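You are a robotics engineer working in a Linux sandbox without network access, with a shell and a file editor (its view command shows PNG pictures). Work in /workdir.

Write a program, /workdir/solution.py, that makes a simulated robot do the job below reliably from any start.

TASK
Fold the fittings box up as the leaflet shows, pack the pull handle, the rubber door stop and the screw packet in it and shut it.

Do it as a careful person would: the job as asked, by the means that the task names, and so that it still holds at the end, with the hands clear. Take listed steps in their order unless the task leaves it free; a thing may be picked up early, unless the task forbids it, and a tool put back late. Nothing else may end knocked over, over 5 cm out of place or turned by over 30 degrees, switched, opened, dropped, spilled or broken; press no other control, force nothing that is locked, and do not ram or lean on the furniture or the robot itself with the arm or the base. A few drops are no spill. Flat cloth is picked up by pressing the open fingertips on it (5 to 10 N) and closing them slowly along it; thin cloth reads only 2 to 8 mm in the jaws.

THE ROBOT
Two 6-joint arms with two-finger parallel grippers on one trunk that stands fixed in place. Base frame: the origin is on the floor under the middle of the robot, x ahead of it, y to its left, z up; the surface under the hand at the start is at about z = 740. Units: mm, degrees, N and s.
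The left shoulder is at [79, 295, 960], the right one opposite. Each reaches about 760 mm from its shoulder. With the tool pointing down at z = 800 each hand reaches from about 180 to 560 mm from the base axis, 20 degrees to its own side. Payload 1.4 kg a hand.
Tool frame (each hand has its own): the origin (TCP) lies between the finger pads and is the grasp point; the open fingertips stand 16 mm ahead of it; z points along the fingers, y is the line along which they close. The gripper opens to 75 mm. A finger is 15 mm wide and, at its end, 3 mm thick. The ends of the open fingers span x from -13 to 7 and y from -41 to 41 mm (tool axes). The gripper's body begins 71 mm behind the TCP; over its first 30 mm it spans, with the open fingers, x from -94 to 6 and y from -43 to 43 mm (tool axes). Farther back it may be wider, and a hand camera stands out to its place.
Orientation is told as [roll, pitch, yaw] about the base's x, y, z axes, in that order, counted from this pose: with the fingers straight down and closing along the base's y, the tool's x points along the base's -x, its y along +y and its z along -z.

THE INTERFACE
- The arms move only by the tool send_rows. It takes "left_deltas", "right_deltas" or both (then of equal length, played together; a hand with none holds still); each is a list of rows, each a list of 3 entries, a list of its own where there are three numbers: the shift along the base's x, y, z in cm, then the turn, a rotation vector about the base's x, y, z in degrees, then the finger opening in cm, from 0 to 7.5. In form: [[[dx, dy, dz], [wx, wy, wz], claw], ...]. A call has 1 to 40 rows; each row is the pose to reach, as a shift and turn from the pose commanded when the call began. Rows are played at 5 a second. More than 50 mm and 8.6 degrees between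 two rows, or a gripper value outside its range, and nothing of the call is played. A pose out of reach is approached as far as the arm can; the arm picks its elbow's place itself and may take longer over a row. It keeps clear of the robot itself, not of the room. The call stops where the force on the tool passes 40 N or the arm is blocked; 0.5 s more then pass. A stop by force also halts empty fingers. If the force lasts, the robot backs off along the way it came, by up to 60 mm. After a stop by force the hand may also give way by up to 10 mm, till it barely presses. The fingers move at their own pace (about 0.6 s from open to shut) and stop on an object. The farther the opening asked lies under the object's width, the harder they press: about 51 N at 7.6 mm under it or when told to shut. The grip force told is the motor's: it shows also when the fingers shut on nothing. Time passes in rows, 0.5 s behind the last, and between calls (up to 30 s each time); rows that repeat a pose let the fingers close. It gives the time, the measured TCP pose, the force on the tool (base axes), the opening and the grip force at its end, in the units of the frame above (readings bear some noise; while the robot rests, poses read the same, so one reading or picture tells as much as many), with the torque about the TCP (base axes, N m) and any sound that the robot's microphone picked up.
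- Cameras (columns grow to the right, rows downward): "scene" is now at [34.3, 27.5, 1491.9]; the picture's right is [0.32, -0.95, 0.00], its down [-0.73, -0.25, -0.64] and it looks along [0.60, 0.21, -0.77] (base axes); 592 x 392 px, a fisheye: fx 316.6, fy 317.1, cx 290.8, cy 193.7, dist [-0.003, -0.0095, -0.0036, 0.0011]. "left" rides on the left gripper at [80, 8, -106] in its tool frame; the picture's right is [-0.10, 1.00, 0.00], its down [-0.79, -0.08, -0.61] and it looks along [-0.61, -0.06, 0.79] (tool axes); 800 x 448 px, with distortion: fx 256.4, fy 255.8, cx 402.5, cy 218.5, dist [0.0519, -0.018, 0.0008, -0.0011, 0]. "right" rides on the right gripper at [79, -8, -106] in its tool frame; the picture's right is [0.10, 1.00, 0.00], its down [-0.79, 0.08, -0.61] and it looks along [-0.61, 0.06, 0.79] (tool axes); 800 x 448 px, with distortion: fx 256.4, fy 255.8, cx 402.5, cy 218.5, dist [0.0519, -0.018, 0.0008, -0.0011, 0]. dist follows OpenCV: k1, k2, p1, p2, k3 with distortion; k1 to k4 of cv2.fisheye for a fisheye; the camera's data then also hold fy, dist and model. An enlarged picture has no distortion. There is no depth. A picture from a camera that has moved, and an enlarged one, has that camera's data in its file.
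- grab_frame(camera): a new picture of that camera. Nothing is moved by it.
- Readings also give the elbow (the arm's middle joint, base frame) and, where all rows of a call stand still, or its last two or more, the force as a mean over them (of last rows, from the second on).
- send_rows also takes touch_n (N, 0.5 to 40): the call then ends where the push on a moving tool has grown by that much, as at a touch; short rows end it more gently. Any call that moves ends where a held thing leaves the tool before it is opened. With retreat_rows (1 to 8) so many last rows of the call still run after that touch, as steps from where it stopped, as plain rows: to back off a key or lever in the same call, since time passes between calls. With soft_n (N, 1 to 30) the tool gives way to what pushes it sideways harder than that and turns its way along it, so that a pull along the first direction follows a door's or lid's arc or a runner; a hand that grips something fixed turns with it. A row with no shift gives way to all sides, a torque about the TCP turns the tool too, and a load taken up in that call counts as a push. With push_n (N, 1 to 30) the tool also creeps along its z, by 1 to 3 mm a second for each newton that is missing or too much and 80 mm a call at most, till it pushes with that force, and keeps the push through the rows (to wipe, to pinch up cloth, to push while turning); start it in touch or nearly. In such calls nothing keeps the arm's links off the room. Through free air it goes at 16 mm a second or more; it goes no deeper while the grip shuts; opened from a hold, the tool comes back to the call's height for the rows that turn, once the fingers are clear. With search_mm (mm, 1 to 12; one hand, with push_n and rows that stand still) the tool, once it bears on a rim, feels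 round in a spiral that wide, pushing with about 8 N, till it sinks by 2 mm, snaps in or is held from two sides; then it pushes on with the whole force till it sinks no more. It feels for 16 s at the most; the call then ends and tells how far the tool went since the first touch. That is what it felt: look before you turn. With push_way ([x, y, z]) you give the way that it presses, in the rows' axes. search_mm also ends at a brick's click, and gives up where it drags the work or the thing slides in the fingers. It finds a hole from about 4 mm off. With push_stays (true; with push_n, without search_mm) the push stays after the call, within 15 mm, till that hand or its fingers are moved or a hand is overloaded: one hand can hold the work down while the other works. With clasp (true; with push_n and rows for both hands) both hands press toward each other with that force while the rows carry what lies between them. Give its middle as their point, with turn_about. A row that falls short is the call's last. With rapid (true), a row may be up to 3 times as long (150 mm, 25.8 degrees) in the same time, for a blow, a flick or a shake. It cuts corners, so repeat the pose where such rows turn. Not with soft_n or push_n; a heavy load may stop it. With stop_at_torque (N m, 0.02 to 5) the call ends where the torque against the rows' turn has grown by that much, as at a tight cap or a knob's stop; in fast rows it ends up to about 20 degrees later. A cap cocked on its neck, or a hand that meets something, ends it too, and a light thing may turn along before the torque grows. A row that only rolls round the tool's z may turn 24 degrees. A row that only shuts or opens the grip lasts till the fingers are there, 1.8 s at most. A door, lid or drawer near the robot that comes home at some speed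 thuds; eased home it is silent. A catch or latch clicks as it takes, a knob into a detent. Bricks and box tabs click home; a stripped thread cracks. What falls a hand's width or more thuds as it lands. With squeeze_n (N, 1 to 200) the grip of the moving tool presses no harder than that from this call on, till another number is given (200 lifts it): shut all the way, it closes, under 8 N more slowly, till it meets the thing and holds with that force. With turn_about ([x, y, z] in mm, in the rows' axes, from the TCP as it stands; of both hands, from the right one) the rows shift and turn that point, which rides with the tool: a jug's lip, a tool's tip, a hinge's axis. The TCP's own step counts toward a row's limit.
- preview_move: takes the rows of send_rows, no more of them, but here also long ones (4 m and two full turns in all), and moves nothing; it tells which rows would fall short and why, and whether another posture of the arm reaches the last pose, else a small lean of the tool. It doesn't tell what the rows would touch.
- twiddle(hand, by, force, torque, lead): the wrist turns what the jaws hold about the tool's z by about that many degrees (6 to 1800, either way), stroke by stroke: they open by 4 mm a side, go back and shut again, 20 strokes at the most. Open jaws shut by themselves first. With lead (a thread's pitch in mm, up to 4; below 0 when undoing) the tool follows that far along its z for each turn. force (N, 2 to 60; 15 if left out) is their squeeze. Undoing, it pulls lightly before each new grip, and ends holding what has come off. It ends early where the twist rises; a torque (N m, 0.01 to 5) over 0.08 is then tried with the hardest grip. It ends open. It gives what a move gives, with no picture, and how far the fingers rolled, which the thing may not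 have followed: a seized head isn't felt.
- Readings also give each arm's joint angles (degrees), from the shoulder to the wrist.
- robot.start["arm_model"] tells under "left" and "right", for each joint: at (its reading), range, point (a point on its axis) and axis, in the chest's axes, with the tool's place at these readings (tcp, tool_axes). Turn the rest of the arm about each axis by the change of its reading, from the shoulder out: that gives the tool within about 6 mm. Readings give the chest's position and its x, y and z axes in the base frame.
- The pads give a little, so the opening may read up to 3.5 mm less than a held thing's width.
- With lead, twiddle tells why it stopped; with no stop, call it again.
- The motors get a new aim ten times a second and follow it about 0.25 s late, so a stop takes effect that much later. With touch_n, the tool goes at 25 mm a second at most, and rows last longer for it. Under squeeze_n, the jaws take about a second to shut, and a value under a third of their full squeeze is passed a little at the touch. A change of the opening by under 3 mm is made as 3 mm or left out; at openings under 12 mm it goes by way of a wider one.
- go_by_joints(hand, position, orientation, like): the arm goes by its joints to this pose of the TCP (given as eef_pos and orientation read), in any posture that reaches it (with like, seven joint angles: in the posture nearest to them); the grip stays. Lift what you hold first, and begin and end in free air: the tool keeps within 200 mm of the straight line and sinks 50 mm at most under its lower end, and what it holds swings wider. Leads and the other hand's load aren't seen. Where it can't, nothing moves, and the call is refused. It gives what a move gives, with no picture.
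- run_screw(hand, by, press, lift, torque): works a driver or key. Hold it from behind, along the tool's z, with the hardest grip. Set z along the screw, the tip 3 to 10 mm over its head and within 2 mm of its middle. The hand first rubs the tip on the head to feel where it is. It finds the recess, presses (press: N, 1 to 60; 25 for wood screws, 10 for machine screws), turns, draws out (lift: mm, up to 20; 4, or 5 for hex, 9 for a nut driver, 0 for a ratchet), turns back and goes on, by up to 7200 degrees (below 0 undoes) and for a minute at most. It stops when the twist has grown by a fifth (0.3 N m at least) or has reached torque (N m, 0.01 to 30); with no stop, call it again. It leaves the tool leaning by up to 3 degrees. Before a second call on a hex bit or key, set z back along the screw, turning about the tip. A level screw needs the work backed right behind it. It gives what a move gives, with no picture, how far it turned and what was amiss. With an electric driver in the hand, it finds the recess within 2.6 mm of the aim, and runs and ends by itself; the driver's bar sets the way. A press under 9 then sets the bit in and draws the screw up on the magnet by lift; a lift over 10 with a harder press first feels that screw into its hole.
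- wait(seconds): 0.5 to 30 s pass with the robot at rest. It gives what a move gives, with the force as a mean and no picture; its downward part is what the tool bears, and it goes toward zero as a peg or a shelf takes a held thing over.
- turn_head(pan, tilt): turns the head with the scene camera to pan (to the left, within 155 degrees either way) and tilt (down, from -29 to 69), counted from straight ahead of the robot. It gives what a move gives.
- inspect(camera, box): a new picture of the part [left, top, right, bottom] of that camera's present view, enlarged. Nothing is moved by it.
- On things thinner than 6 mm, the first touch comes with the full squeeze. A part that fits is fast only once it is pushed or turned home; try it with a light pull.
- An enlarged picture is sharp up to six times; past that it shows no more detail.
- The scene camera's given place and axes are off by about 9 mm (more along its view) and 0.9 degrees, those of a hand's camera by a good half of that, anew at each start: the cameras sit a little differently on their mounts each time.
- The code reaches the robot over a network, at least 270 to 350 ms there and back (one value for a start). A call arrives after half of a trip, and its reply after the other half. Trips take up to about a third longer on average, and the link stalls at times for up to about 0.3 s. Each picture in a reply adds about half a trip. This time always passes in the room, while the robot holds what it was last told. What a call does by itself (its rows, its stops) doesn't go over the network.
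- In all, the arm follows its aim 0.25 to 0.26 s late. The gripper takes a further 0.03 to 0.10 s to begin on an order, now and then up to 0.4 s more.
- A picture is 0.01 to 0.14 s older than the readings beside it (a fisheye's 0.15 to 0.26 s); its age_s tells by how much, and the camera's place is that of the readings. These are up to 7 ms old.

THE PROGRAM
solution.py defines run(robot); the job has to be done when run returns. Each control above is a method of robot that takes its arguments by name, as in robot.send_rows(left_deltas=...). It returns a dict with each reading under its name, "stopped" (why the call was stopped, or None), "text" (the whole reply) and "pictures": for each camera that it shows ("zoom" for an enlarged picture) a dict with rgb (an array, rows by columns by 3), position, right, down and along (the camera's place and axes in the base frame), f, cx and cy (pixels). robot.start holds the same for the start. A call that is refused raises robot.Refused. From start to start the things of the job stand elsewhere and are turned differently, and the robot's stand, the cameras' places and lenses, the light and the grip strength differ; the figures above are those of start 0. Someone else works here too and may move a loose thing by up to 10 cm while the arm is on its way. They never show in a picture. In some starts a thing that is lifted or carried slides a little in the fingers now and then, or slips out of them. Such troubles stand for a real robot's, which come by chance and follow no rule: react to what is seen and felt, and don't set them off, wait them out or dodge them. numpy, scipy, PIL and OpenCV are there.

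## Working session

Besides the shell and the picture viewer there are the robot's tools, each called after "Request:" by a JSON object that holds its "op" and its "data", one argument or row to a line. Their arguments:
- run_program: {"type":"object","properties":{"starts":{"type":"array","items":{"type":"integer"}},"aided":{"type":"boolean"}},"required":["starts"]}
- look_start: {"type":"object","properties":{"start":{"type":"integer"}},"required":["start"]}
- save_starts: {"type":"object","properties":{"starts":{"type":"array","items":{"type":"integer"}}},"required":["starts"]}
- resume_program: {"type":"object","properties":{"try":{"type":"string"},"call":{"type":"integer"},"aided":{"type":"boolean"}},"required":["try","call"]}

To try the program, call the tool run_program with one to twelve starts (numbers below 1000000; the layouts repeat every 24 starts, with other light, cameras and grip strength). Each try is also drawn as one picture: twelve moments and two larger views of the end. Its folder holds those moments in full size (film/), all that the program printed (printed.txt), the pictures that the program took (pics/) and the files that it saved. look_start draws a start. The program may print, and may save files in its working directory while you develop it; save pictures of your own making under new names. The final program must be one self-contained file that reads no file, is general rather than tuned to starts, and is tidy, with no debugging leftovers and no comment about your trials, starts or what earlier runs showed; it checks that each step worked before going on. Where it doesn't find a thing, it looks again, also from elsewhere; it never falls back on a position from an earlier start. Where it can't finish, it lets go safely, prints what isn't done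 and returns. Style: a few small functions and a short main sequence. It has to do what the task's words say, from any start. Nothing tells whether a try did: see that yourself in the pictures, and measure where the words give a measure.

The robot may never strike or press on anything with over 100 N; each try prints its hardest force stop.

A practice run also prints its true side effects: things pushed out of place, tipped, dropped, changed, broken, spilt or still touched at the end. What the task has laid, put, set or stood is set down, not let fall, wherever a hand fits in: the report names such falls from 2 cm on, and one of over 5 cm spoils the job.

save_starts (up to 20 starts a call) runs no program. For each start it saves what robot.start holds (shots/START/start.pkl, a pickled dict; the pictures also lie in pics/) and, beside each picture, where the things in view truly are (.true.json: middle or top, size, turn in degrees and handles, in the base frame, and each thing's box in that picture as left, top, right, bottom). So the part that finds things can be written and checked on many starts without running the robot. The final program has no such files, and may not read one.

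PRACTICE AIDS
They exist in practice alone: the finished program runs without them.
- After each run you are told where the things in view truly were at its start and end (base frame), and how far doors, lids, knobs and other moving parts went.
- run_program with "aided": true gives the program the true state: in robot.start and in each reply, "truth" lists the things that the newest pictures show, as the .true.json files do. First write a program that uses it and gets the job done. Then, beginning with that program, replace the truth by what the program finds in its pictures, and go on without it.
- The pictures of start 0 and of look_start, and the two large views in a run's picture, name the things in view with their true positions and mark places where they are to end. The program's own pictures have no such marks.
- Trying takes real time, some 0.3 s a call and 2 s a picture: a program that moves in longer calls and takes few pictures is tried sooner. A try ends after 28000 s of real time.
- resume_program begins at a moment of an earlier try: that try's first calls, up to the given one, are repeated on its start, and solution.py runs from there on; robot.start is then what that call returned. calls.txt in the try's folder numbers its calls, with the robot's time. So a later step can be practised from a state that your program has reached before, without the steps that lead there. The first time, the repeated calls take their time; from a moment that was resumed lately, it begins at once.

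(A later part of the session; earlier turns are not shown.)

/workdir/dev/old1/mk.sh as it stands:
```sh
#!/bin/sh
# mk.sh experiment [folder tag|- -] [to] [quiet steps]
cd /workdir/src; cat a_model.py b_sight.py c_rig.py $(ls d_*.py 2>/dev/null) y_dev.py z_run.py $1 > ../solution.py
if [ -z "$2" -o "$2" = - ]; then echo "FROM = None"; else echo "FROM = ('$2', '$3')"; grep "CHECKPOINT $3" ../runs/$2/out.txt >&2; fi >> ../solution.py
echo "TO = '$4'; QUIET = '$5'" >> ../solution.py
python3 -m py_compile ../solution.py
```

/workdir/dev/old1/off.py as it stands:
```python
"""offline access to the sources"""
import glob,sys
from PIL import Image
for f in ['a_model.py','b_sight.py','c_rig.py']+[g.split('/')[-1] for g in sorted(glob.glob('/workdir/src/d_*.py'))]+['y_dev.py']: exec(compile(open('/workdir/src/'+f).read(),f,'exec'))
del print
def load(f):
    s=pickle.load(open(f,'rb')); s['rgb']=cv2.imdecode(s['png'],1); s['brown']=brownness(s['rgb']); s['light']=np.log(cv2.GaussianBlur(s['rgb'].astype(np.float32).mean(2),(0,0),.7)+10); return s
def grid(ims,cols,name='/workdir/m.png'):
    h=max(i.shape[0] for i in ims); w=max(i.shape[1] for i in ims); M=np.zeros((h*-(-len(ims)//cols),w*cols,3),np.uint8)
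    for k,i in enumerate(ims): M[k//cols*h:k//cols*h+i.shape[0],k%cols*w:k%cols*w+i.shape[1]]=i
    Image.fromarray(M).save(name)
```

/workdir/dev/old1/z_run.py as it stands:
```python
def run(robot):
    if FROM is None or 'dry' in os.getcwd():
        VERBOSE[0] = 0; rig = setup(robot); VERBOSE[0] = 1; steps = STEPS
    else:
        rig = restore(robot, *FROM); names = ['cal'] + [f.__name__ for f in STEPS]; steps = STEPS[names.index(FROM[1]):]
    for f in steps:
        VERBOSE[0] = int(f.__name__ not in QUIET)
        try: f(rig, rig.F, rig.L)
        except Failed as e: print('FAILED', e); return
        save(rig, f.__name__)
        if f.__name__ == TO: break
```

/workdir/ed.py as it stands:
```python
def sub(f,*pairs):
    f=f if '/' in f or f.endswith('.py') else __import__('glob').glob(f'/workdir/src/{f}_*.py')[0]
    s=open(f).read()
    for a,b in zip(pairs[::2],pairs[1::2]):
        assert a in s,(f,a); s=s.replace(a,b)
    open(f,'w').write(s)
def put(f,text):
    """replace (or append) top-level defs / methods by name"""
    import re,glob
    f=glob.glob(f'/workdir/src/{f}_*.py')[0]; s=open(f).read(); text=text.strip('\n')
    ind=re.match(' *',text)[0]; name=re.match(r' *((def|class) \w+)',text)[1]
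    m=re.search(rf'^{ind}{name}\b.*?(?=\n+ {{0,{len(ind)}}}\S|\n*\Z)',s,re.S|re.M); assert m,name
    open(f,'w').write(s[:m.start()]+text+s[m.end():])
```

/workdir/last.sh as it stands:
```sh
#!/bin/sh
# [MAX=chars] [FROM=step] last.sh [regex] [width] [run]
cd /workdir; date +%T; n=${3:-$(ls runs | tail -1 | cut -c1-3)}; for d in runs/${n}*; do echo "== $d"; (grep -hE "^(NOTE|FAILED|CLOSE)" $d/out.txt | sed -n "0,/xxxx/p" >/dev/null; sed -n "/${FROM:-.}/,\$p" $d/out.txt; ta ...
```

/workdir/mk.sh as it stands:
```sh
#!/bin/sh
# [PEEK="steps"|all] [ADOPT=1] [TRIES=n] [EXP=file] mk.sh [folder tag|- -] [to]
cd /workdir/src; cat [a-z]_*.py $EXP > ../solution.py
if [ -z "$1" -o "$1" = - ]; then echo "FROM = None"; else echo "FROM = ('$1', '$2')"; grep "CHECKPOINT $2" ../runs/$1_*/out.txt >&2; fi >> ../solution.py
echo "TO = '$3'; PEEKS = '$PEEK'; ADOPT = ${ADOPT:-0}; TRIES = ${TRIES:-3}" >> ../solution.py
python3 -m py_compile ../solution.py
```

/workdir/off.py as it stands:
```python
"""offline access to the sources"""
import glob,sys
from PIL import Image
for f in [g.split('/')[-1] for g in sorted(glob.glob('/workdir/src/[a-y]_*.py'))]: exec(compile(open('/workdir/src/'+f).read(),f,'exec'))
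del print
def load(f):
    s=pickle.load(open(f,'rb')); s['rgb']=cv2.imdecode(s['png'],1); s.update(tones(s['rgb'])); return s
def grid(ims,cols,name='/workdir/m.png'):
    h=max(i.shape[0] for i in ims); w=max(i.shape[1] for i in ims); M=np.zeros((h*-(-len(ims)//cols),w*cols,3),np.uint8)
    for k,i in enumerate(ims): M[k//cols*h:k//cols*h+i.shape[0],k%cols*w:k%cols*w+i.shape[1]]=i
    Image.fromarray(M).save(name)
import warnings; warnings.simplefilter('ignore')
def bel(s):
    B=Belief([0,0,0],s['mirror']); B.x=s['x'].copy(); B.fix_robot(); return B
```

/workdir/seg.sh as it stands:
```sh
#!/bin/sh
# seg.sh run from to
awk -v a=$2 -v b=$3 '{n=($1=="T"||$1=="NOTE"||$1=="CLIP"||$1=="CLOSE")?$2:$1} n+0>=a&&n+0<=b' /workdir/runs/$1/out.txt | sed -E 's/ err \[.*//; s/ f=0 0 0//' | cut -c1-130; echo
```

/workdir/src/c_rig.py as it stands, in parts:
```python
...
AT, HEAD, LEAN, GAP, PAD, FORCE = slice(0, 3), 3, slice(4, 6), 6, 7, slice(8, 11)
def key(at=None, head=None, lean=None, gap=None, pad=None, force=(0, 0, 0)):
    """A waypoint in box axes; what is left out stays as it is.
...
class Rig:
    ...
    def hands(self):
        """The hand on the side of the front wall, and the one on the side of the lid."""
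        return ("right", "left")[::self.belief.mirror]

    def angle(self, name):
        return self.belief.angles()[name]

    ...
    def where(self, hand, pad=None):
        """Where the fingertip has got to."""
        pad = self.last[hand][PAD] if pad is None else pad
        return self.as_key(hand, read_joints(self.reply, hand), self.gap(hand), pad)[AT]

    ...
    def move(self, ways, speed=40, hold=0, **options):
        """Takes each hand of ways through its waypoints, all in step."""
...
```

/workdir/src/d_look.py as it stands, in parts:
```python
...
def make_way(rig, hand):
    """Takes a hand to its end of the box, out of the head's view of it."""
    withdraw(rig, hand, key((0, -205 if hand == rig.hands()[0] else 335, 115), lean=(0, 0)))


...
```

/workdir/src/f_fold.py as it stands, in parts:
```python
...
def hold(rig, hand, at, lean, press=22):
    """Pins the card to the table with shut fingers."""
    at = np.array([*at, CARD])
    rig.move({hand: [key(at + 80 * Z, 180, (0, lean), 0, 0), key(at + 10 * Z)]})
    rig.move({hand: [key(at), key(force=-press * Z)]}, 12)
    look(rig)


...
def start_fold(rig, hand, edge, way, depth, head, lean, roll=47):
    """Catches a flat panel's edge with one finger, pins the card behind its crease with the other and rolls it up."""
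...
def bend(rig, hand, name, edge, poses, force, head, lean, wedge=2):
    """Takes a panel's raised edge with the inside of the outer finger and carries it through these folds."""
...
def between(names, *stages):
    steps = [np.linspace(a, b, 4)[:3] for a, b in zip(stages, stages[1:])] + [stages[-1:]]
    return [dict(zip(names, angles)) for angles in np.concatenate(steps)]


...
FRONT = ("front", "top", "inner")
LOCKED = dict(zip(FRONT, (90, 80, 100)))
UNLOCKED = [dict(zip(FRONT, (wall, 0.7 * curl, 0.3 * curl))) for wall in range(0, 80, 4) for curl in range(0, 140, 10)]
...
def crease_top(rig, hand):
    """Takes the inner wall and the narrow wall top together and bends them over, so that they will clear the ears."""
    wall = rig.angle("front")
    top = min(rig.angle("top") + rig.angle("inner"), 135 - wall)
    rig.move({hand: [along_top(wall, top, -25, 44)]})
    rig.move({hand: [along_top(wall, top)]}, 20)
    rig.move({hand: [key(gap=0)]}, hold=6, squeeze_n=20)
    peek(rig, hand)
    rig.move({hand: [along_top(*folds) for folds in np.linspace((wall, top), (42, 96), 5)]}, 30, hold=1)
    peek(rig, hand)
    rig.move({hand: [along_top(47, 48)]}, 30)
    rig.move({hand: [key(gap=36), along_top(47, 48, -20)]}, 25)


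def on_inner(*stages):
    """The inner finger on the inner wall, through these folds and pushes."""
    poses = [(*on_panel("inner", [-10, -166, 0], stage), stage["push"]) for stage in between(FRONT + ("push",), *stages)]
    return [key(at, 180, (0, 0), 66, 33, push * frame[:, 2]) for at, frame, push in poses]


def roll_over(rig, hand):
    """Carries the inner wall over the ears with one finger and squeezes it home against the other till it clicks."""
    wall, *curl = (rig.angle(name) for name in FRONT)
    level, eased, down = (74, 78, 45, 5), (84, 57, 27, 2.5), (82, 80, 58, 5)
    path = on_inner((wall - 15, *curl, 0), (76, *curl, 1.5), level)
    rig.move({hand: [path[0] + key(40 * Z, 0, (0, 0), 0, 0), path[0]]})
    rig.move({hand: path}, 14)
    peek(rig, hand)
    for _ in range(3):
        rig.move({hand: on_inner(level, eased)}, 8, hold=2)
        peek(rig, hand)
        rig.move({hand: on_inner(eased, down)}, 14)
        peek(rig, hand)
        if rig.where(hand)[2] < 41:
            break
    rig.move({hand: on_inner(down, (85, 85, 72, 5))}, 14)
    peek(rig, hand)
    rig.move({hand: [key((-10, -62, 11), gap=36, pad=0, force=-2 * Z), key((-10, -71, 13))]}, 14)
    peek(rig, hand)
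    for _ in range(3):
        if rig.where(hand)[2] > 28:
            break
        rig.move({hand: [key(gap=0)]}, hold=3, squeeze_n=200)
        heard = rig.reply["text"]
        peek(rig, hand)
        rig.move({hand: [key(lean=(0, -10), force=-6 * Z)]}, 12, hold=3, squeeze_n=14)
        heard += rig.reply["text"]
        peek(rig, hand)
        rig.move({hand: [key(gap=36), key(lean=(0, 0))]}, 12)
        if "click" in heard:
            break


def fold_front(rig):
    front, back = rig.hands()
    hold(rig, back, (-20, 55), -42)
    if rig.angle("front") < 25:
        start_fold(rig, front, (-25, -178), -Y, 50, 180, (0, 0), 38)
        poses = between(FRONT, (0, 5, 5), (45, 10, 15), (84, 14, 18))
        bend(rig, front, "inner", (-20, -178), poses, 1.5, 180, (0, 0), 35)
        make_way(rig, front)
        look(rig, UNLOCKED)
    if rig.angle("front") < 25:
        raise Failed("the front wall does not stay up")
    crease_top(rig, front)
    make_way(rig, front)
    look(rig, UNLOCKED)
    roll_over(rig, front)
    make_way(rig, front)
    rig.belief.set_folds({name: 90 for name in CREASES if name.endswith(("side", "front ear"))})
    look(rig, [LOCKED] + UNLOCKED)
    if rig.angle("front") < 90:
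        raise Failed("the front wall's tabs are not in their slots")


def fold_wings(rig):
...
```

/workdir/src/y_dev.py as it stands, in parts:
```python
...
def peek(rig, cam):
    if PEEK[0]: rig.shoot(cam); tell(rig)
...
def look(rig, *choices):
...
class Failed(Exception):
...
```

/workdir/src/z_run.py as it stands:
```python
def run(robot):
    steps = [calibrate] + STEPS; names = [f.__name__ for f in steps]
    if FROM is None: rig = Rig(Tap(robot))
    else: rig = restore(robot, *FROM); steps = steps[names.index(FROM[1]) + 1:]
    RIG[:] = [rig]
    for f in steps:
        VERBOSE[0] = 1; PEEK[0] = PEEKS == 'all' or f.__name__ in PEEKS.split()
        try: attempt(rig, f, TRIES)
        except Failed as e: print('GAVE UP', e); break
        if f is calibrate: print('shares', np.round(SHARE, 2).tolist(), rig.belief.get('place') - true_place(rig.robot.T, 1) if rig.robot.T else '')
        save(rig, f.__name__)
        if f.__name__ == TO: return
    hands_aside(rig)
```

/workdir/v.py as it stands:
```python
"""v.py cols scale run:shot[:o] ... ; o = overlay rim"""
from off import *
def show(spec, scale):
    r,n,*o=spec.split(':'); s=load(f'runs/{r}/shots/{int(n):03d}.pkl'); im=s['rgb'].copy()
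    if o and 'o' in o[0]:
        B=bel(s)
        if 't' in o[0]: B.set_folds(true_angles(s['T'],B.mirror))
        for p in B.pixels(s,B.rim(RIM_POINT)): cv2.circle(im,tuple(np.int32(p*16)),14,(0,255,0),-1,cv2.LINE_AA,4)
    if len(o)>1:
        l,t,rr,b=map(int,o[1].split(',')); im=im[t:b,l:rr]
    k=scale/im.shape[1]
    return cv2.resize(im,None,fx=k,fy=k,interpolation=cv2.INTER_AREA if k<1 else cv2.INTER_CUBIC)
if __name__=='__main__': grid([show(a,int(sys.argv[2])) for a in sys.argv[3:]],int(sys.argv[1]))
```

```bash
cd /workdir; cat > /tmp/e.py <<'E'
from ed import *
put('f','''def roll_over(rig, hand):
    """Presses the inner wall down over the ears; easing off in between lets them slide back to the front wall."""
    wall, *curl = (rig.angle(name) for name in FRONT)
    level, eased, down = (74, 78, 45, 5), (84, 58, 29, 2.5), (82, 80, 58, 5)
    path = on_inner((wall - 15, *curl, 0), (min(76, 150 - sum(curl)), *curl, 1.5), level)
    rig.move({hand: [key(path[0][AT] + 40 * Z, 180, (0, 0), 66, 33), path[0]]})
    rig.move({hand: path}, 14)
    peek(rig, hand)
    for _ in range(4):
        rig.move({hand: on_inner(level, eased)}, 8, hold=2)
        peek(rig, hand)
        rig.move({hand: on_inner(eased, down)}, 14)
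        peek(rig, hand)
        if rig.where(hand)[2] < 41:
            rig.move({hand: on_inner(down, (85, 85, 72, 5))}, 14)
            peek(rig, hand)
            return True
    return False


def lock_tabs(rig, hand):
    """Squeezes the inner wall against the front wall and rolls the fingers so that it slides down, till it clicks."""
    rig.move({hand: [key((-10, -62, 11), gap=36, pad=0, force=-2 * Z), key((-10, -71, 13))]}, 14)
    for roll in (11, 12, 14, 16):
        rig.move({hand: [key(gap=0)]}, hold=3, squeeze_n=200)
        heard = rig.reply["text"]
        rig.move({hand: [key(lean=(0, -roll), force=-6 * Z)]}, 12, hold=3, squeeze_n=14)
        heard += rig.reply["text"]
        peek(rig, hand)
        rig.move({hand: [key(gap=36), key(lean=(0, 0))]}, 12)
        if "click" in heard:
            break
''')
put('f','''def fold_front(rig):
    front, back = rig.hands()
    hold(rig, back, (-20, 55), -42)
    if rig.angle("front") < 25:
        start_fold(rig, front, (-25, -178), -Y, 50, 180, (0, 0), 38)
        poses = between(FRONT, (0, 5, 5), (45, 10, 15), (84, 14, 18))
        bend(rig, front, "inner", (-20, -178), poses, 1.5, 180, (0, 0), 35)
        make_way(rig, front)
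        look(rig, UNLOCKED)
    if rig.angle("front") < 25:
        raise Failed("the front wall does not stay up")
    if sum(rig.angle(name) for name in FRONT) < 78:
        crease_top(rig, front)
        make_way(rig, front)
        look(rig, UNLOCKED)
    if roll_over(rig, front):
        lock_tabs(rig, front)
    make_way(rig, front)
    look(rig, [LOCKED] + [{**{name: rig.angle(name) for name in LOCKED}, **folds} for folds in UNLOCKED])
    if rig.angle("front") < 90:
        raise Failed("the front wall's tabs are not in their slots")
''')
sub('f','LOCKED = dict(zip(FRONT, (90, 80, 100)))','LOCKED = {"front": 90, "top": 80, "inner": 100, "near side": 90, "far side": 90, "near front ear": 90, "far front ear": 90}',
'''    wall = rig.angle("front")
    top = min(rig.angle("top") + rig.angle("inner"), 135 - wall)
''','''    wall, top = rig.angle("front"), rig.angle("top") + rig.angle("inner")
''')
E
PYTHONPATH=. python3 /tmp/e.py; ADOPT=1 PEEK="fold_front fold_wings fold_flap raise_back shut" TRIES=2 ./mk.sh
```

```text
(no output)
```

Request:
{"op": "run_program", "data": {
  "starts": [2,3,5,6],
  "aided": true
}}

```text
start 2: the program ran to its end; ended at 572 s after 227 calls; force stops 0; side effects: none; picture: runs/059_start2/film.png
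truly, at the start (base frame, mm): fittings box middle [345.0, 123.0, 741.0], turned 153.0 degrees; pull handle middle [246.0, 372.0, 750.0], turned 102.0 degrees; fittings box inside top [344.0, 121.0, 743.0], turned 153.0 degrees; rubber door stop middle [517.0, 322.0, 750.0], turned 25.0 degrees; screw packet middle [452.0, -214.0, 750.0], turned -142.0 degrees; fittings box right front ear middle [279.0, 272.0, 741.0], turned to -0.0 degrees (shut 90.0, open 0.0); fittings box lid middle [254.0, -52.0, 741.0], turned to 0.0 degrees (shut 90.0, open 0.0); fittings box inner wall middle [416.0, 262.0, 741.0], turned to -0.0 degrees (shut 90.0, open 0.0); fittings box wall top middle [404.0, 238.0, 741.0], turned to -0.0 degrees (shut 90.0, open 0.0); fittings box back wall middle [298.0, 33.0, 741.0], turned to -0.0 degrees (shut 90.0, open 0.0); fittings box front wall middle [391.0, 213.0, 741.0], turned to -0.0 degrees (shut 90.0, open 0.0); fittings box right side middle [232.0, 181.0, 741.0], turned to 0.0 degrees (shut 90.0, open 0.0); electric cross screwdriver middle [434.0, 570.0, 899.0], turned -90.0 degrees; fittings box right lid wing middle [150.0, -2.0, 741.0], turned to 0.0 degrees (shut 90.0, open 0.0); fittings box left lid wing middle [356.0, -108.0, 741.0], turned to 0.0 degrees (shut 90.0, open 0.0); fittings box lid flap middle [212.0, -134.0, 741.0], turned to 0.0 degrees (shut 90.0, open 0.0)
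truly, at the end (base frame, mm): fittings box middle [397.0, 86.0, 742.0], turned 177.0 degrees; pull handle middle [246.0, 372.0, 750.0], turned 102.0 degrees; fittings box inside top [397.0, 84.0, 743.0], turned 177.0 degrees; rubber door stop middle [517.0, 322.0, 750.0], turned 25.0 degrees; screw packet middle [396.0, -297.0, 750.0], turned -180.0 degrees; electric cross screwdriver middle [434.0, 570.0, 899.0], turned -90.0 degrees; screw block middle [320.0, 590.0, 750.0], turned -90.0 degrees; tool block middle [435.0, 570.0, 775.0], turned -90.0 degrees; fittings box inner wall middle [402.0, 176.0, 809.0], turned to 45.9 degrees (shut 90.0, open 0.0); fittings box right front ear middle [318.0, 169.0, 775.0], turned to 80.5 degrees (shut 90.0, open 0.0); fittings box wall top middle [403.0, 190.0, 786.0], turned to 23.0 degrees (shut 90.0, open 0.0); fittings box lid flap middle [380.0, -202.0, 742.0], turned to 0.0 degrees (shut 90.0, open 0.0); fittings box front wall middle [402.0, 176.0, 762.0], turned to 57.1 degrees (shut 90.0, open 0.0); fittings box right lid wing middle [269.0, -107.0, 742.0], turned to 0.1 degrees (shut 90.0, open 0.0); fittings box right side middle [286.0, 93.0, 765.0], turned to 68.9 degrees (shut 90.0, open 0.0)
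truly, parts that move: fittings box right front ear turns from 90 (shut) to 0 (open) degrees: -0 at the start, -16.5 to 143.3 on the way, 80.5 at the end; fittings box lid turns from 90 (shut) to 0 (open) degrees: 0 at the start, -0.2 to 0 on the way, -0 at the end; fittings box inner wall turns from 90 (shut) to 0 (open) degrees: -0 at the start, -0 to 119.4 on the way, 45.9 at the end; fittings box wall top turns from 90 (shut) to 0 (open) degrees: -0 at the start, -0.3 to 78.8 on the way, 23 at the end; fittings box back wall turns from 90 (shut) to 0 (open) degrees: -0 at the start, -0 to 0.2 on the way, 0.1 at the end; fittings box front wall turns from 90 (shut) to 0 (open) degrees: -0 at the start, -0.1 to 103.2 on the way, 57.1 at the end; fittings box right side turns from 90 (shut) to 0 (open) degrees: 0 at the start, 0 to 142.4 on the way, 68.9 at the end; fittings box right lid wing turns from 90 (shut) to 0 (open) degrees: 0 at the start, 0 to 0.1 on the way, 0.1 at the end

start 3: the program ran to its end; ended at 604 s after 245 calls; force stops 0; side effects: none; picture: runs/059_start3/film.png
truly, at the start (base frame, mm): fittings box middle [422.0, -105.0, 741.0], turned -169.0 degrees; pull handle middle [515.0, 173.0, 750.0], turned -90.0 degrees; fittings box inside top [422.0, -107.0, 743.0], turned -169.0 degrees; rubber door stop middle [348.0, 220.0, 750.0], turned -158.0 degrees; screw packet middle [745.0, -393.0, 750.0], turned 98.0 degrees; hanger screw middle [470.0, 503.0, 762.0], turned 0.0 degrees; hanger screw middle [470.0, 478.0, 762.0], turned 0.0 degrees; hanger screw middle [470.0, 528.0, 762.0], turned 0.0 degrees; hanger screw middle [470.0, 453.0, 762.0], turned 0.0 degrees; screw block middle [470.0, 490.0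, 750.0], turned -90.0 degrees; hub cap middle [400.0, 605.0, 745.0], turned 0.0 degrees; electric cross screwdriver middle [584.0, 470.0, 899.0], turned -90.0 degrees; way bar (green end pushed in: it drives in; red: o middle [579.0, 470.0, 848.0], slid to 5.0 (shut -5.0, open 5.0); hub cap middle [400.0, 660.0, 745.0], turned 0.0 degrees; fittings box right side middle [298.0, -130.0, 741.0], turned to 0.0 degrees (shut 90.0, open 0.0); fittings box right back ear middle [318.0, -228.0, 741.0], turned to 0.0 degrees (shut 90.0, open 0.0)
truly, at the end (base frame, mm): fittings box middle [395.0, 82.0, 742.0], turned -177.0 degrees; pull handle middle [512.0, 296.0, 750.0], turned 1.0 degrees; fittings box inside top [395.0, 80.0, 743.0], turned -177.0 degrees; rubber door stop middle [380.0, 359.0, 750.0], turned -68.0 degrees; screw packet middle [530.0, -442.0, 750.0], turned 92.0 degrees; hanger screw middle [470.0, 478.0, 762.0], turned 0.0 degrees; hanger screw middle [470.0, 453.0, 762.0], turned 0.0 degrees; screw block middle [470.0, 490.0, 750.0], turned -90.0 degrees; electric cross screwdriver middle [584.0, 470.0, 899.0], turned -90.0 degrees; way bar (green end pushed in: it drives in; red: o middle [579.0, 470.0, 848.0], slid to 5.0 (shut -5.0, open 5.0); fittings box inner wall middle [391.0, 179.0, 814.0], turned to 27.3 degrees (shut 90.0, open 0.0); fittings box wall top middle [390.0, 184.0, 787.0], turned to 18.1 degrees (shut 90.0, open 0.0); fittings box right front ear middle [311.0, 157.0, 773.0], turned to 78.7 degrees (shut 90.0, open 0.0); electric cross screwdriver shaft middle [585.0, 470.0, 795.0], turned to -0.0 degrees (shut 0.0, open 360.0); fittings box lid flap middle [408.0, -206.0, 742.0], turned to 0.0 degrees (shut 90.0, open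 0.0); fittings box front wall middle [391.0, 171.0, 763.0], turned to 59.5 degrees (shut 90.0, open 0.0)
truly, parts that move: way bar (green end pushed in: it drives in; red: o slides from -5 (shut) to 5 (open) mm: 5 at the start, 5 to 5 on the way, 5 at the end; fittings box right side turns from 90 (shut) to 0 (open) degrees: 0 at the start, 0 to 140.9 on the way, 74 at the end; fittings box right back ear turns from 90 (shut) to 0 (open) degrees: 0 at the start, -12.3 to 164.2 on the way, 90 at the end; fittings box right lid wing turns from 90 (shut) to 0 (open) degrees: 0 at the start, 0 to 0.1 on the way, 0.1 at the end; fittings box lid flap turns from 90 (shut) to 0 (open) degrees: 0 at the start, 0 to 0 on the way, 0 at the end; fittings box lid turns from 90 (shut) to 0 (open) degrees: 0 at the start, -0.1 to 0 on the way, -0 at the end; fittings box back wall turns from 90 (shut) to 0 (open) degrees: -0 at the start, -0 to 0.1 on the way, 0 at the end; fittings box right front ear turns from 90 (shut) to 0 (open) degrees: -0 at the start, -12.3 to 138.9 on the way, 78.7 at the end

start 5: the program ran to its end; ended at 540 s after 213 calls; force stops 0; side effects: none; picture: runs/059_start5/film.png
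truly, at the start (base frame, mm): fittings box middle [455.0, -45.0, 741.0], turned -22.0 degrees; pull handle middle [651.0, 240.0, 750.0], turned 128.0 degrees; fittings box inside top [456.0, -44.0, 743.0], turned -22.0 degrees; rubber door stop middle [505.0, 334.0, 750.0], turned 179.0 degrees; screw packet middle [641.0, -370.0, 750.0], turned 121.0 degrees; fittings box left front ear middle [300.0, -92.0, 741.0], turned to -0.0 degrees (shut 90.0, open 0.0); fittings box left back ear middle [377.0, 96.0, 741.0], turned to 0.0 degrees (shut 90.0, open 0.0); fittings box front wall middle [417.0, -139.0, 741.0], turned to -0.0 degrees (shut 90.0, open 0.0); fittings box wall top middle [406.0, -165.0, 741.0], turned to -0.0 degrees (shut 90.0, open 0.0); fittings box left side middle [338.0, 3.0, 741.0], turned to 0.0 degrees (shut 90.0, open 0.0); fittings box inner wall middle [396.0, -190.0, 741.0], turned to -0.0 degrees (shut 90.0, open 0.0); fittings box left lid wing middle [424.0, 184.0, 741.0], turned to 0.0 degrees (shut 90.0, open 0.0); fittings box back wall middle [494.0, 48.0, 741.0], turned to -0.0 degrees (shut 90.0, open 0.0); fittings box lid middle [530.0, 137.0, 741.0], turned to 0.0 degrees (shut 90.0, open 0.0); fittings box right front ear middle [533.0, -188.0, 741.0], turned to -0.0 degrees (shut 90.0, open 0.0); fittings box right side middle [572.0, -93.0, 741.0], turned to 0.0 degrees (shut 90.0, open 0.0)
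truly, at the end (base frame, mm): fittings box middle [388.0, -110.0, 741.0], turned -3.0 degrees; pull handle middle [384.0, 295.0, 750.0], turned 179.0 degrees; fittings box inside top [388.0, -109.0, 743.0], turned -3.0 degrees; rubber door stop middle [505.0, 334.0, 750.0], turned 179.0 degrees; screw packet middle [407.0, -351.0, 750.0], turned 179.0 degrees; screw block middle [470.0, 490.0, 750.0], turned -90.0 degrees; electric cross screwdriver middle [584.0, 470.0, 899.0], turned -90.0 degrees; fittings box inner wall middle [382.0, -219.0, 793.0], turned to 67.9 degrees (shut 90.0, open 0.0); fittings box wall top middle [382.0, -230.0, 770.0], turned to 23.5 degrees (shut 90.0, open 0.0); way bar (green end pushed in: it drives in; red: o middle [579.0, 470.0, 848.0], slid to 5.0 (shut -5.0, open 5.0); fittings box left front ear middle [302.0, -187.0, 773.0], turned to 73.6 degrees (shut 90.0, open 0.0); fittings box front wall middle [383.0, -208.0, 755.0], turned to 32.0 degrees (shut 90.0, open 0.0); electric cross screwdriver shaft middle [585.0, 470.0, 795.0], turned to -0.0 degrees (shut 0.0, open 360.0); tool block middle [585.0, 470.0, 775.0], turned -90.0 degrees; fittings box lid flap middle [403.0, 178.0, 753.0], turned to 0.1 degrees (shut 90.0, open 0.0); fittings box right front ear middle [464.0, -195.0, 772.0], turned to 74.7 degrees (shut 90.0, open 0.0)
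truly, parts that move: fittings box left front ear turns from 90 (shut) to 0 (open) degrees: -0 at the start, -7.9 to 137.9 on the way, 73.6 at the end; fittings box left back ear turns from 90 (shut) to 0 (open) degrees: 0 at the start, -7.9 to 163.1 on the way, 86.4 at the end; fittings box front wall turns from 90 (shut) to 0 (open) degrees: -0 at the start, -0.1 to 94.3 on the way, 32 at the end; fittings box wall top turns from 90 (shut) to 0 (open) degrees: -0 at the start, -0 to 87.2 on the way, 23.5 at the end; fittings box left side turns from 90 (shut) to 0 (open) degrees: 0 at the start, 0 to 138.8 on the way, 73.2 at the end; fittings box inner wall turns from 90 (shut) to 0 (open) degrees: -0 at the start, -0 to 121.9 on the way, 67.9 at the end; fittings box left lid wing turns from 90 (shut) to 0 (open) degrees: 0 at the start, 0 to 0.1 on the way, 0 at the end; fittings box back wall turns from 90 (shut) to 0 (open) degrees: -0 at the start, -0 to 2.9 on the way, 2.9 at the end

start 6: the program ran to its end; ended at 585 s after 242 calls; force stops 0; side effects: none; picture: runs/059_start6/film.png
truly, at the start (base frame, mm): fittings box middle [443.0, -149.0, 741.0], turned -4.0 degrees; pull handle middle [544.0, 216.0, 750.0], turned -77.0 degrees; fittings box inside top [443.0, -147.0, 743.0], turned -4.0 degrees; rubber door stop middle [256.0, 159.0, 750.0], turned -69.0 degrees; screw packet middle [472.0, -443.0, 750.0], turned -23.0 degrees; fittings box left lid wing middle [342.0, 59.0, 741.0], turned to 0.0 degrees (shut 90.0, open 0.0); fittings box left back ear middle [325.0, -40.0, 741.0], turned to 0.0 degrees (shut 90.0, open 0.0); fittings box left front ear middle [310.0, -242.0, 741.0], turned to -0.0 degrees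 (shut 90.0, open 0.0); fittings box left side middle [317.0, -140.0, 741.0], turned to 0.0 degrees (shut 90.0, open 0.0); fittings box lid middle [457.0, 48.0, 741.0], turned to 0.0 degrees (shut 90.0, open 0.0); fittings box front wall middle [436.0, -250.0, 741.0], turned to -0.0 degrees (shut 90.0, open 0.0); fittings box back wall middle [450.0, -48.0, 741.0], turned to -0.0 degrees (shut 90.0, open 0.0); fittings box wall top middle [434.0, -278.0, 741.0], turned to -0.0 degrees (shut 90.0, open 0.0); fittings box inner wall middle [432.0, -305.0, 741.0], turned to -0.0 degrees (shut 90.0, open 0.0); fittings box lid flap middle [464.0, 139.0, 741.0], turned to 0.0 degrees (shut 90.0, open 0.0); fittings box right front ear middle [562.0, -260.0, 741.0], turned to -0.0 degrees (shut 90.0, open 0.0)
truly, at the end (base frame, mm): fittings box middle [411.0, -101.0, 742.0], turned -1.0 degrees; pull handle middle [547.0, 249.0, 750.0], turned 0.0 degrees; fittings box inside top [411.0, -100.0, 743.0], turned -1.0 degrees; rubber door stop middle [322.0, 280.0, 750.0], turned 22.0 degrees; screw packet middle [472.0, -443.0, 750.0], turned -23.0 degrees; electric cross screwdriver middle [484.0, 420.0, 899.0], turned -90.0 degrees; screw block middle [370.0, 440.0, 750.0], turned -90.0 degrees; tool block middle [485.0, 420.0, 775.0], turned -90.0 degrees; nylon wheel middle [300.0, 680.0, 745.0], turned -90.0 degrees; fittings box inner wall middle [408.0, -193.0, 813.0], turned to 36.1 degrees (shut 90.0, open 0.0); fittings box left front ear middle [319.0, -180.0, 777.0], turned to 74.6 degrees (shut 90.0, open 0.0); fittings box wall top middle [408.0, -202.0, 788.0], turned to 18.2 degrees (shut 90.0, open 0.0); nylon wheel middle [300.0, 755.0, 745.0], turned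 -90.0 degrees; fittings box front wall middle [408.0, -190.0, 763.0], turned to 60.9 degrees (shut 90.0, open 0.0); fittings box lid flap middle [418.0, 187.0, 742.0], turned to 0.0 degrees (shut 90.0, open 0.0); fittings box right front ear middle [495.0, -182.0, 776.0], turned to 79.5 degrees (shut 90.0, open 0.0)
truly, parts that move: fittings box left lid wing turns from 90 (shut) to 0 (open) degrees: 0 at the start, 0 to 0.1 on the way, 0 at the end; fittings box left back ear turns from 90 (shut) to 0 (open) degrees: 0 at the start, -10.2 to 165.2 on the way, 89.6 at the end; fittings box left front ear turns from 90 (shut) to 0 (open) degrees: -0 at the start, -10.3 to 139.2 on the way, 74.6 at the end; fittings box left side turns from 90 (shut) to 0 (open) degrees: 0 at the start, 0 to 139.9 on the way, 59.4 at the end; fittings box lid turns from 90 (shut) to 0 (open) degrees: 0 at the start, -0.1 to 0 on the way, -0.1 at the end; fittings box front wall turns from 90 (shut) to 0 (open) degrees: -0 at the start, -0.1 to 106 on the way, 60.9 at the end; fittings box back wall turns from 90 (shut) to 0 (open) degrees: -0 at the start, -0 to 0.2 on the way, 0.1 at the end; fittings box wall top turns from 90 (shut) to 0 (open) degrees: -0 at the start, -5.8 to 83.9 on the way, 18.2 at the end
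```

```bash
cd /workdir; FROM="POINT fold_front_ears" MAX=2800 ./last.sh
```

```text
18:07:58
== runs/059_start2
@ fold_front_ears 135 t368;147 front87 top9 inner25 fs73 ffe89 nfe89 ;150 front43 top1 inner15 ffe75 nfe75 | saw front40(43) top14(1) inner6(15);154 top12 inner7 ;156 top79 inner17 x392 ;160 front41 top42 inner10 | saw front48(41) top28(42) inner12;163 front86 top63 inner28 fs82 ffe113 ns81 nfe118 ;165 front79 top68 inner24 fs84 ffe88 ns83 nfe92 ;167 front81 top73 inner51 fs90 ns90 nfe89 ;169 front88 inner82 ffe89 ;NOTE 171 ['stopped in row 4 (left hand): the held thing left the tool; the commanded pose is now the measured one'];174 front90 top65 inner115 fs88 ns88 y88 ;178 ;182 top66 x394 ;186 ;190 front52 top40 inner66 fs80 ns79 nfe79 x396 y86 | saw front48(52) top77(40) inner33(66) ns70(79) fs75(80) nfe75(79) ffe74;FAILED 190 the front wall's tabs are not in their slots ;197 ffe80 | saw ;200 front84 inner64 fs87 ffe119 ns87 nfe122 ;202 front69 fs82 ffe86 ns82 nfe90 ;204 front50 fs80 ffe79 ns79 nfe78 ;206 front47 nfe76 ;210 front62 top37 inner61 fs77 ffe82 nfe82 ;214 inner58 ns76 ;218 front68 inner46 fs75 ;222 front103 top1 inner10 fs68 ffe141 ns69 nfe143 ;225 front57 top23 inner46 nfe80 | saw front56 top35(23) inner15(46) ns79(69) fs80(69) nfe79 ffe74;FAILED 225 the front wall's tabs are not in their slots ;GAVE UP the front wall's tabs are not in their slots;
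== runs/059_start3
@ fold_front_ears 155 t417;158 y79 | saw ;167 front88 top8 inner24 ffe91 ns68 nfe91 ;170 front44 top1 inner14 ffe75 nfe75 | saw front40(44) top14(1) inner6(14);174 front45 ;176 front47 top76 ffe77 nfe77 ;180 front44 top40 inner10 nfe75 | saw front52(44) top28(40) inner12 fit 0.69;183 front88 top59 inner25 fs76 ffe120 ns77 nfe120 ;185 front82 fs75 ffe112 ns75 nfe111 ;187 front93 top62 fs84 ffe131 ns84 nfe130 ;189 front82 top64 inner23 fs79 ffe106 ns79 nfe104 ;191 front91 top67 inner28 fs88 ffe120 ns88 nfe118 ;193 front80 inner24 fs82 ffe96 ns82 nfe94 ;195 top80 inner39 fs90 ffe89 ns90 nfe89 ;197 front84 top68 inner64 x392 ;201 front100 top-1 inner9 fs67 ffe125 ns69 nfe129 y81 ;205 fs64 ffe122 ns65 nfe124 ;209 front103 top-4 inner11 fs60 ffe125 ns61 nfe126 ;213 front105 fs57 ffe127 ns58 nfe128 x394 ;216 front60 top18 inner27 nfe75 | saw front64(60) top28(18) inner12(27) ns70(59) fs69(59) nfe75 ffe76 fit 0.61;FAILED 216 the front wall's tabs are not in their slots ;225 front98 top32 inner44 fs73 ffe130 ns73 nfe130 ;227 front90 top34 fs70 ffe117 ns70 nfe117 ;229 front98 fs75 ffe131 ns76 nfe130 ;231 front91 top36 fs72 ffe119 ns72 nfe119 ;233 front97 fs77 ffe130 ns77 nfe129 ;235 front93 fs75 ffe118 ns75 nfe117 ;237 front96 inner46 fs77 ffe122 ns77 nfe121 ;239 front93 inner41 ffe111 nfe110 ;241 front94 top29 inner53 ffe113 nfe112 ;243 front60 top18 inner27 fs74 ns74 nfe79 | saw front56(60) top35(18) inner15(27) ns59(74) fs59(74) nfe75(79) ffe76;FAILED 243 the front wall's tabs are not in their slots ;GAVE UP the front wall's tabs are not in their slots;
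== runs/059_start5
@ fold_front_ears 148 t401;160 front86 top10 inner25 ffe88 nfe88 ;163 front43 top2 inner14 ffe77 nfe74 | saw front40 top14(2) inner6(14);167 ;169 front46 top75 inner17 nfe78 ;173 front42 top40 inner10 nfe74 | saw front44 top35(40) inner15(10);176 front94 top57 inner24 fs81 ffe125 ns80 nfe129 ;178 front84 top60 fs77 ffe110 ns76 nfe114 ;180 front92 top66 inner27 fs87 ffe122 ns87 nfe129 ;182 front82 inner24 fs82 ffe99 ns81 nfe102 ;184 front84 top83 inner40 fs91 ffe90 ns91 nfe90 ;186 front88 top87 inner69 ;190 top27 inner112 fs86 ns86 x385 ;194 front91 top31 ffe91 y-86 ;198 front86 top17 ffe89 ;202 top15 inner115 ;NOTE 204 ['stopped in row 13 (right hand): the held thing left the tool; the commanded pose is now the measured one'];207 front32 top24 inner68 back3 fs75 ns73 nfe74 x388 y-110 tilt3 | saw front64(32) top28(24) inner12(68) ns68(73) fs70(75) nfe74 ffe78;FAILED 207 the front wall's tabs are not in their slots ;CLIP 210 right [ -1.4 -7.8 104.1 86.5 -3. 0.7];FAILED 213 the box is not to be seen in the shape it should have ;LOOKFAIL the box is not to be seen in the shape it should have;GAVE UP the box is not to be seen in the shape it should have;
== runs/059_start6
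@ fold_front_ears 137 t366;149 front85 top8 inner25 ffe88 nfe88 ;152 front43 top1 inner15 ffe76 nfe75 x404 | saw front40 top14(1) inner6(15);156 ;158 front47 top70 inner20 ;162 front42 top37 inner12 | saw front48(42) top28(37) inner12;165 front90 top58 inner28 fs81 ffe118 ns80 nfe123 ;167 front84 top60 ffe105 ns77 nfe111 ;169 front91 top65 inner30 fs87 ffe116 ns88 nfe124 ;171 front82 inner25 fs83 ffe94 ns81 nfe100 ;173 front85 top84 inner42 fs90 ffe89 ns90 nfe89 ;175 front87 top80 inner68 ;179 front100 top0 inner8 fs73 ffe136 ns68 nfe124 y-98 ;183 fs69 ffe134 ns64 x406 ;187 front103 top-2 fs66 ns61 ;191 front105 inner10 fs63 ffe138 ns58 nfe129 ;194 front60 top20 inner26 ns60 nfe75 | saw front64(60) top28(20) inner12(26) ns69(60) fs71(64) nfe75 ffe76 fit 0.62;FAILED 194 the front wall's tabs are not in their slots ;197 ffe77 | saw ;203 front97 top34 inner43 fs76 ffe124 ns73 nfe128 ;205 front91 top35 inner40 ffe109 ns72 nfe114 ;207 front95 inner44 fs78 ffe116 ns75 nfe123 ;209 front91 ffe106 nfe114 ;211 front94 inner50 fs79 ffe111 ns78 nfe120 ;213 front90 top39 inner45 ffe99 nfe108 ;215 front92 inner56 fs82 ffe101 ns82 nfe110 y-100 ;217 front88 top43 inner44 ffe92 ns80 nfe98 ;219 top42 inner80 fs83 ffe91 ns83 nfe91 ;221 top44 inner91 ;225 front100 top-3 inner11 fs73 ffe142 ns67 nfe126 x409 ;229 fs70 ffe136 ns63 nfe123 ;233 front104 fs66 ffe139 ns60 nfe127 ;237 front106 fs63 ns57 nfe130 ;240 front61 top18 inner36 ns59 nfe75 x411 | saw front72(61) top21 inner9(36) ns60 fs64 nfe75 ffe76;FAILED 240 the front wall's tabs are not in their slots ;GAVE UP the front wall's tabs are not in their slots;
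```

```bash
cd /workdir; ./seg.sh 059_start2 166 182; ./seg.sh 059_start3 181 202; ./seg.sh 059_start5 183 195; ./seg.sh 059_start6 172 180; grep -h shares runs/059*/out.txt
```

```text
166 l at=-10 -50 32 o=180 0 0 d=2 5 6 f=0 -3 -4 F=0 -5 -9 g=66
   T 167 front=81 top=73 inner=51 fs=90 ns=90 nfe=89 
168 l at=-10 -57 23 o=180 0 0 d=2 7 6 f=0 -4 -2 F=1 -5 -6 g=66
   T 169 front=88 inner=82 ffe=89 
170 l at=-10 -71 13 o=180 0 0 d=3 11 -2 F=-4 -5 0 g=40
NOTE 171 ['stopped in row 4 (left hand): the held thing left the tool; the commanded pose is now the measured one']
172 l at=-10 -71 13 o=180 0 0 d=2 -2 -5 F=4 3 0 g=9
173 l at=-10 -71 13 o=180 0 -11 d=2 -4 -6 f=0 0 -6 F=2 6 -5 g=14
   T 174 front=90 top=65 inner=115 fs=88 ns=88 y=88 
175 l at=-10 -71 13 o=180 0 0 d=1 11 -3 F=-5 -4 4 g=36
176 l at=-10 -71 13 o=180 0 0 d=0 -2 -3 F=2 0 7 g=8
177 l at=-10 -71 13 o=180 0 -12 d=0 -5 -5 f=0 0 -6 F=1 7 -5 g=14
   T 178  
179 l at=-10 -71 13 o=180 0 0 d=0 10 -1 F=-3 -4 3 g=36
180 l at=-10 -71 13 o=180 0 0 d=-1 -2 -1 F=2 0 0 g=8
181 l at=-10 -70 13 o=180 0 -14 d=-1 -6 -3 f=0 0 -6 F=3 7 -7 g=16
   T 182 top=66 x=394 

181 l at=-10 -130 64 o=180 0 0 d=-2 1 0 F=1 0 -2 g=66
182 l at=-10 -52 44 o=180 0 0 d=2 10 12 f=0 -1 -5 F=0 -3 -12 g=66
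   T 183 front=88 top=59 inner=25 fs=76 ffe=120 ns=77 nfe=120 
184 l at=-10 -43 61 o=180 0 0 d=1 -2 0 f=0 0 -2 F=1 2 0 g=66
   T 185 front=82 fs=75 ffe=112 ns=75 nfe=111 
186 l at=-10 -50 32 o=180 0 0 d=2 15 17 f=0 -3 -4 F=0 -4 -14 g=66
   T 187 front=93 top=62 fs=84 ffe=131 ns=84 nfe=130 
188 l at=-10 -43 61 o=180 0 0 d=1 -2 -2 f=0 0 -2 F=0 1 0 g=66
   T 189 front=82 top=64 inner=23 fs=79 ffe=106 ns=79 nfe=104 
190 l at=-10 -50 32 o=180 0 0 d=2 13 13 f=0 -3 -4 F=-1 -5 -11 g=66
   T 191 front=91 top=67 inner=28 fs=88 ffe=120 ns=88 nfe=118 
192 l at=-10 -43 61 o=180 0 0 d=1 -3 -2 f=0 0 -2 F=1 1 1 g=66
   T 193 front=80 inner=24 fs=82 ffe=96 ns=82 nfe=94 
194 l at=-10 -50 32 o=180 0 0 d=1 3 4 f=0 -3 -4 F=-1 -3 -9 g=66
   T 195 top=80 inner=39 fs=90 ffe=89 ns=90 nfe=89 
196 l at=-10 -57 23 o=180 0 0 d=1 6 7 f=0 -4 -2 F=0 -6 -6 g=66
   T 197 front=84 top=68 inner=64 x=392 
198 l at=-10 -71 13 o=180 0 0 d=1 -7 -1 F=-4 -1 2 g=36
199 l at=-10 -72 13 o=180 0 0 d=3 -6 10 F=6 5 -5 g=2
200 l at=-10 -72 13 o=180 0 -11 d=3 -3 9 f=0 0 -6 F=7 3 -12 g=3
   T 201 front=100 top=-1 inner=9 fs=67 ffe=125 ns=69 nfe=129 y=81 
202 l at=-10 -72 13 o=180 0 0 d=0 -6 1 F=-5 -1 1 g=36

183 r at=-10 -50 32 o=180 0 0 d=2 5 4 f=0 -3 -4 F=-1 -3 -7 g=66
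   T 184 front=84 top=83 inner=40 fs=91 ffe=90 ns=91 nfe=90 
185 r at=-10 -57 23 o=180 0 0 d=1 4 1 f=0 -4 -2 F=1 -5 -4 g=66
   T 186 front=88 top=87 inner=69 
187 r at=-10 -71 13 o=180 0 0 d=3 12 -1 F=-3 -7 0 g=47
188 r at=-10 -71 13 o=180 0 0 d=2 10 -1 F=-3 -8 2 g=39
189 r at=-10 -71 13 o=180 0 -11 d=1 6 -7 f=0 0 -6 F=3 5 -5 g=38
   T 190 top=27 inner=112 fs=86 ns=86 x=385 
191 r at=-10 -71 13 o=180 0 0 d=2 11 -5 F=-4 -6 0 g=39
192 r at=-10 -71 13 o=180 0 0 d=1 7 -6 F=-4 -10 3 g=36
193 r at=-10 -71 13 o=180 0 -12 d=0 5 -5 f=0 0 -6 F=4 5 -5 g=36
   T 194 front=91 top=31 ffe=91 y=-86 
195 r at=-10 -71 13 o=180 0 0 d=3 10 -1 F=-4 -4 2 g=45

172 r at=-10 -50 32 o=180 0 0 d=1 5 1 f=0 -3 -4 F=1 -4 -6 g=66
   T 173 front=85 top=84 inner=42 fs=90 ffe=89 ns=90 nfe=89 
174 r at=-10 -57 23 o=180 0 0 d=1 5 3 f=0 -4 -2 F=0 -6 -5 g=66
   T 175 front=87 top=80 inner=68 
176 r at=-10 -71 13 o=180 0 0 d=2 -4 -2 F=-3 -2 2 g=40
177 r at=-10 -71 13 o=180 0 0 d=5 -4 14 F=1 4 2 g=2
178 r at=-10 -72 13 o=180 0 -11 d=4 0 11 f=0 0 -6 F=6 3 -12 g=3
   T 179 front=100 top=0 inner=8 fs=73 ffe=136 ns=68 nfe=124 y=-98 
180 r at=-10 -72 13 o=180 0 0 d=2 -4 2 F=-4 -1 0 g=36

shares [0.73, 0.73, 0.73, 0.78, 0.94, 0.72, 0.79, 0.87, 0.81, 0.74, 0.74, 0.74] [ 6.9 -1.9 -0.4]
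shares [0.99, 0.98, 0.99, 0.9, 0.93, 0.83, 0.78, 0.8, 0.8, 0.99, 0.99, 0.99] [ 2.6  1.3 -0.1]
shares [0.99, 0.99, 0.96, 0.96, 0.89, 0.87, 0.84, 0.87, 0.86, 0.99, 0.99, 0.98] [10.8 -0.3  0.3]
shares [0.98, 0.97, 0.98, 0.95, 0.93, 0.78, 0.8, 0.87, 0.9, 0.98, 0.98, 0.98] [-4.3  2.5  0.1]
```

```bash
cd /workdir; python3 v.py 3 520 059_start2:169:n:200,100,620,400 059_start2:178:n:200,100,620,400 059_start5:186:n:200,100,620,400 059_start5:190:n:200,100,620,400 059_start6:175:n:200,100,620,400 058_start1:202:n:200,100,620,400
```

```text
(no output)
```

View /workdir/m.png

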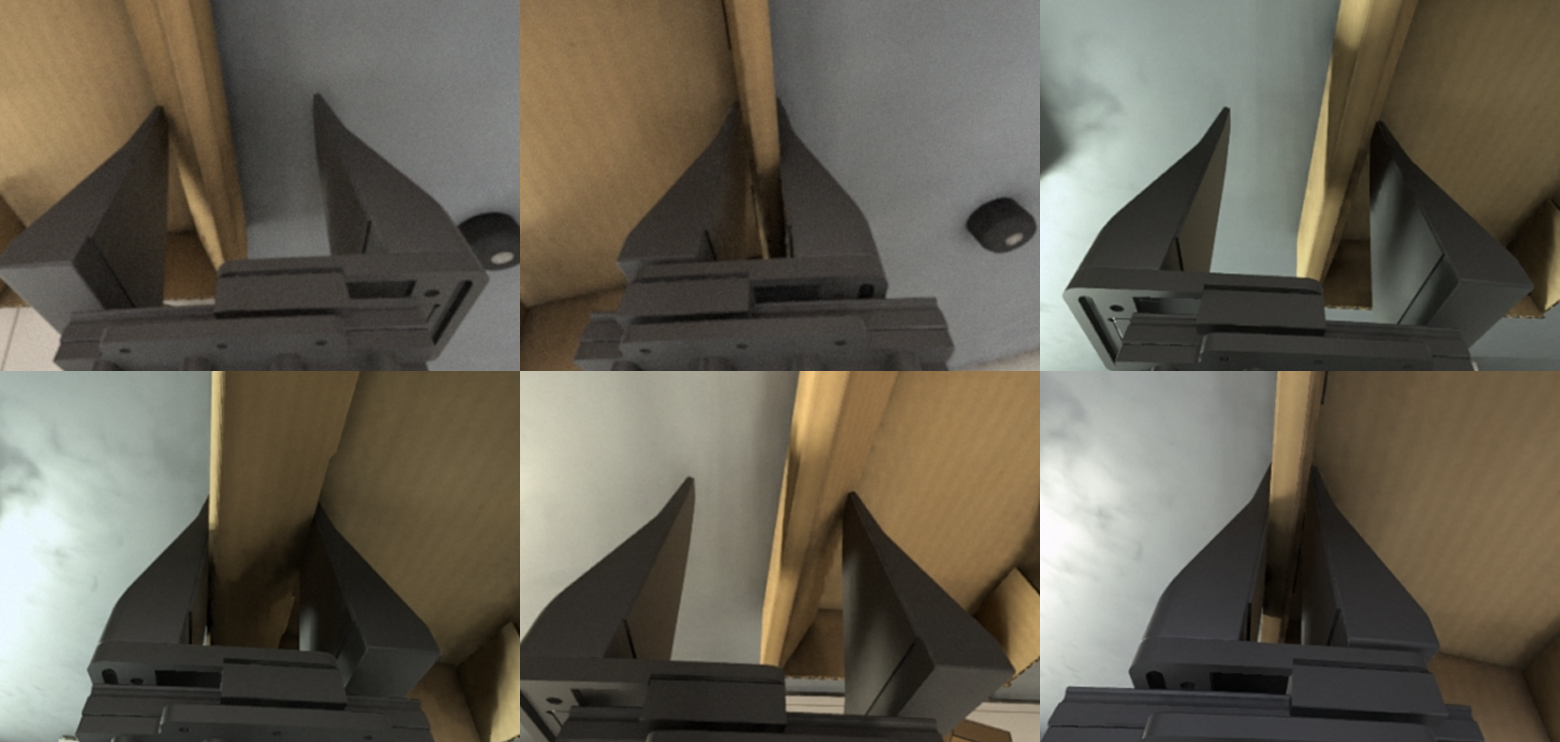

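```bash
cd /workdir; cat > /tmp/e.py <<'E'
from ed import *
sub('f','(74, 78, 45, 5), (84','(68, 82, 50, 7), (84','''            rig.move({hand: on_inner(down, (85, 85, 72, 5))}, 14)
''','''            rig.move({hand: on_inner(down, (85, 85, 72, 6))}, 14)
''')
put('f','''def lock_tabs(rig, hand):
    """Presses the inner wall upright and strokes down it, till its tabs click into their slots."""
    high, low = (-10, -68, 20), (-10, -68, 7)
    for push in (12, 15, 18):
        rig.move({hand: [key(high, lean=(0, -8), force=(0, -push, -4))]}, 12, hold=1)
        heard = rig.reply["text"]
        peek(rig, hand)
        rig.move({hand: [key(low, force=(0, -push, -0.8 * push))]}, 12, hold=2)
        heard += rig.reply["text"]
        peek(rig, hand)
        if "click" in heard:
            break
        rig.move({hand: [key(force=(0, -7, 0)), key(high, force=(0, -7, 3))]}, 12)
        peek(rig, hand)
    rig.move({hand: [key(), key((-10, -50, 25), lean=(0, 0))]}, 12)
''')
E
PYTHONPATH=. python3 /tmp/e.py; ADOPT=1 PEEK=all TRIES=1 ./mk.sh 059 fold_front_ears fold_front 2>/dev/null
```

```text
(no output)
```

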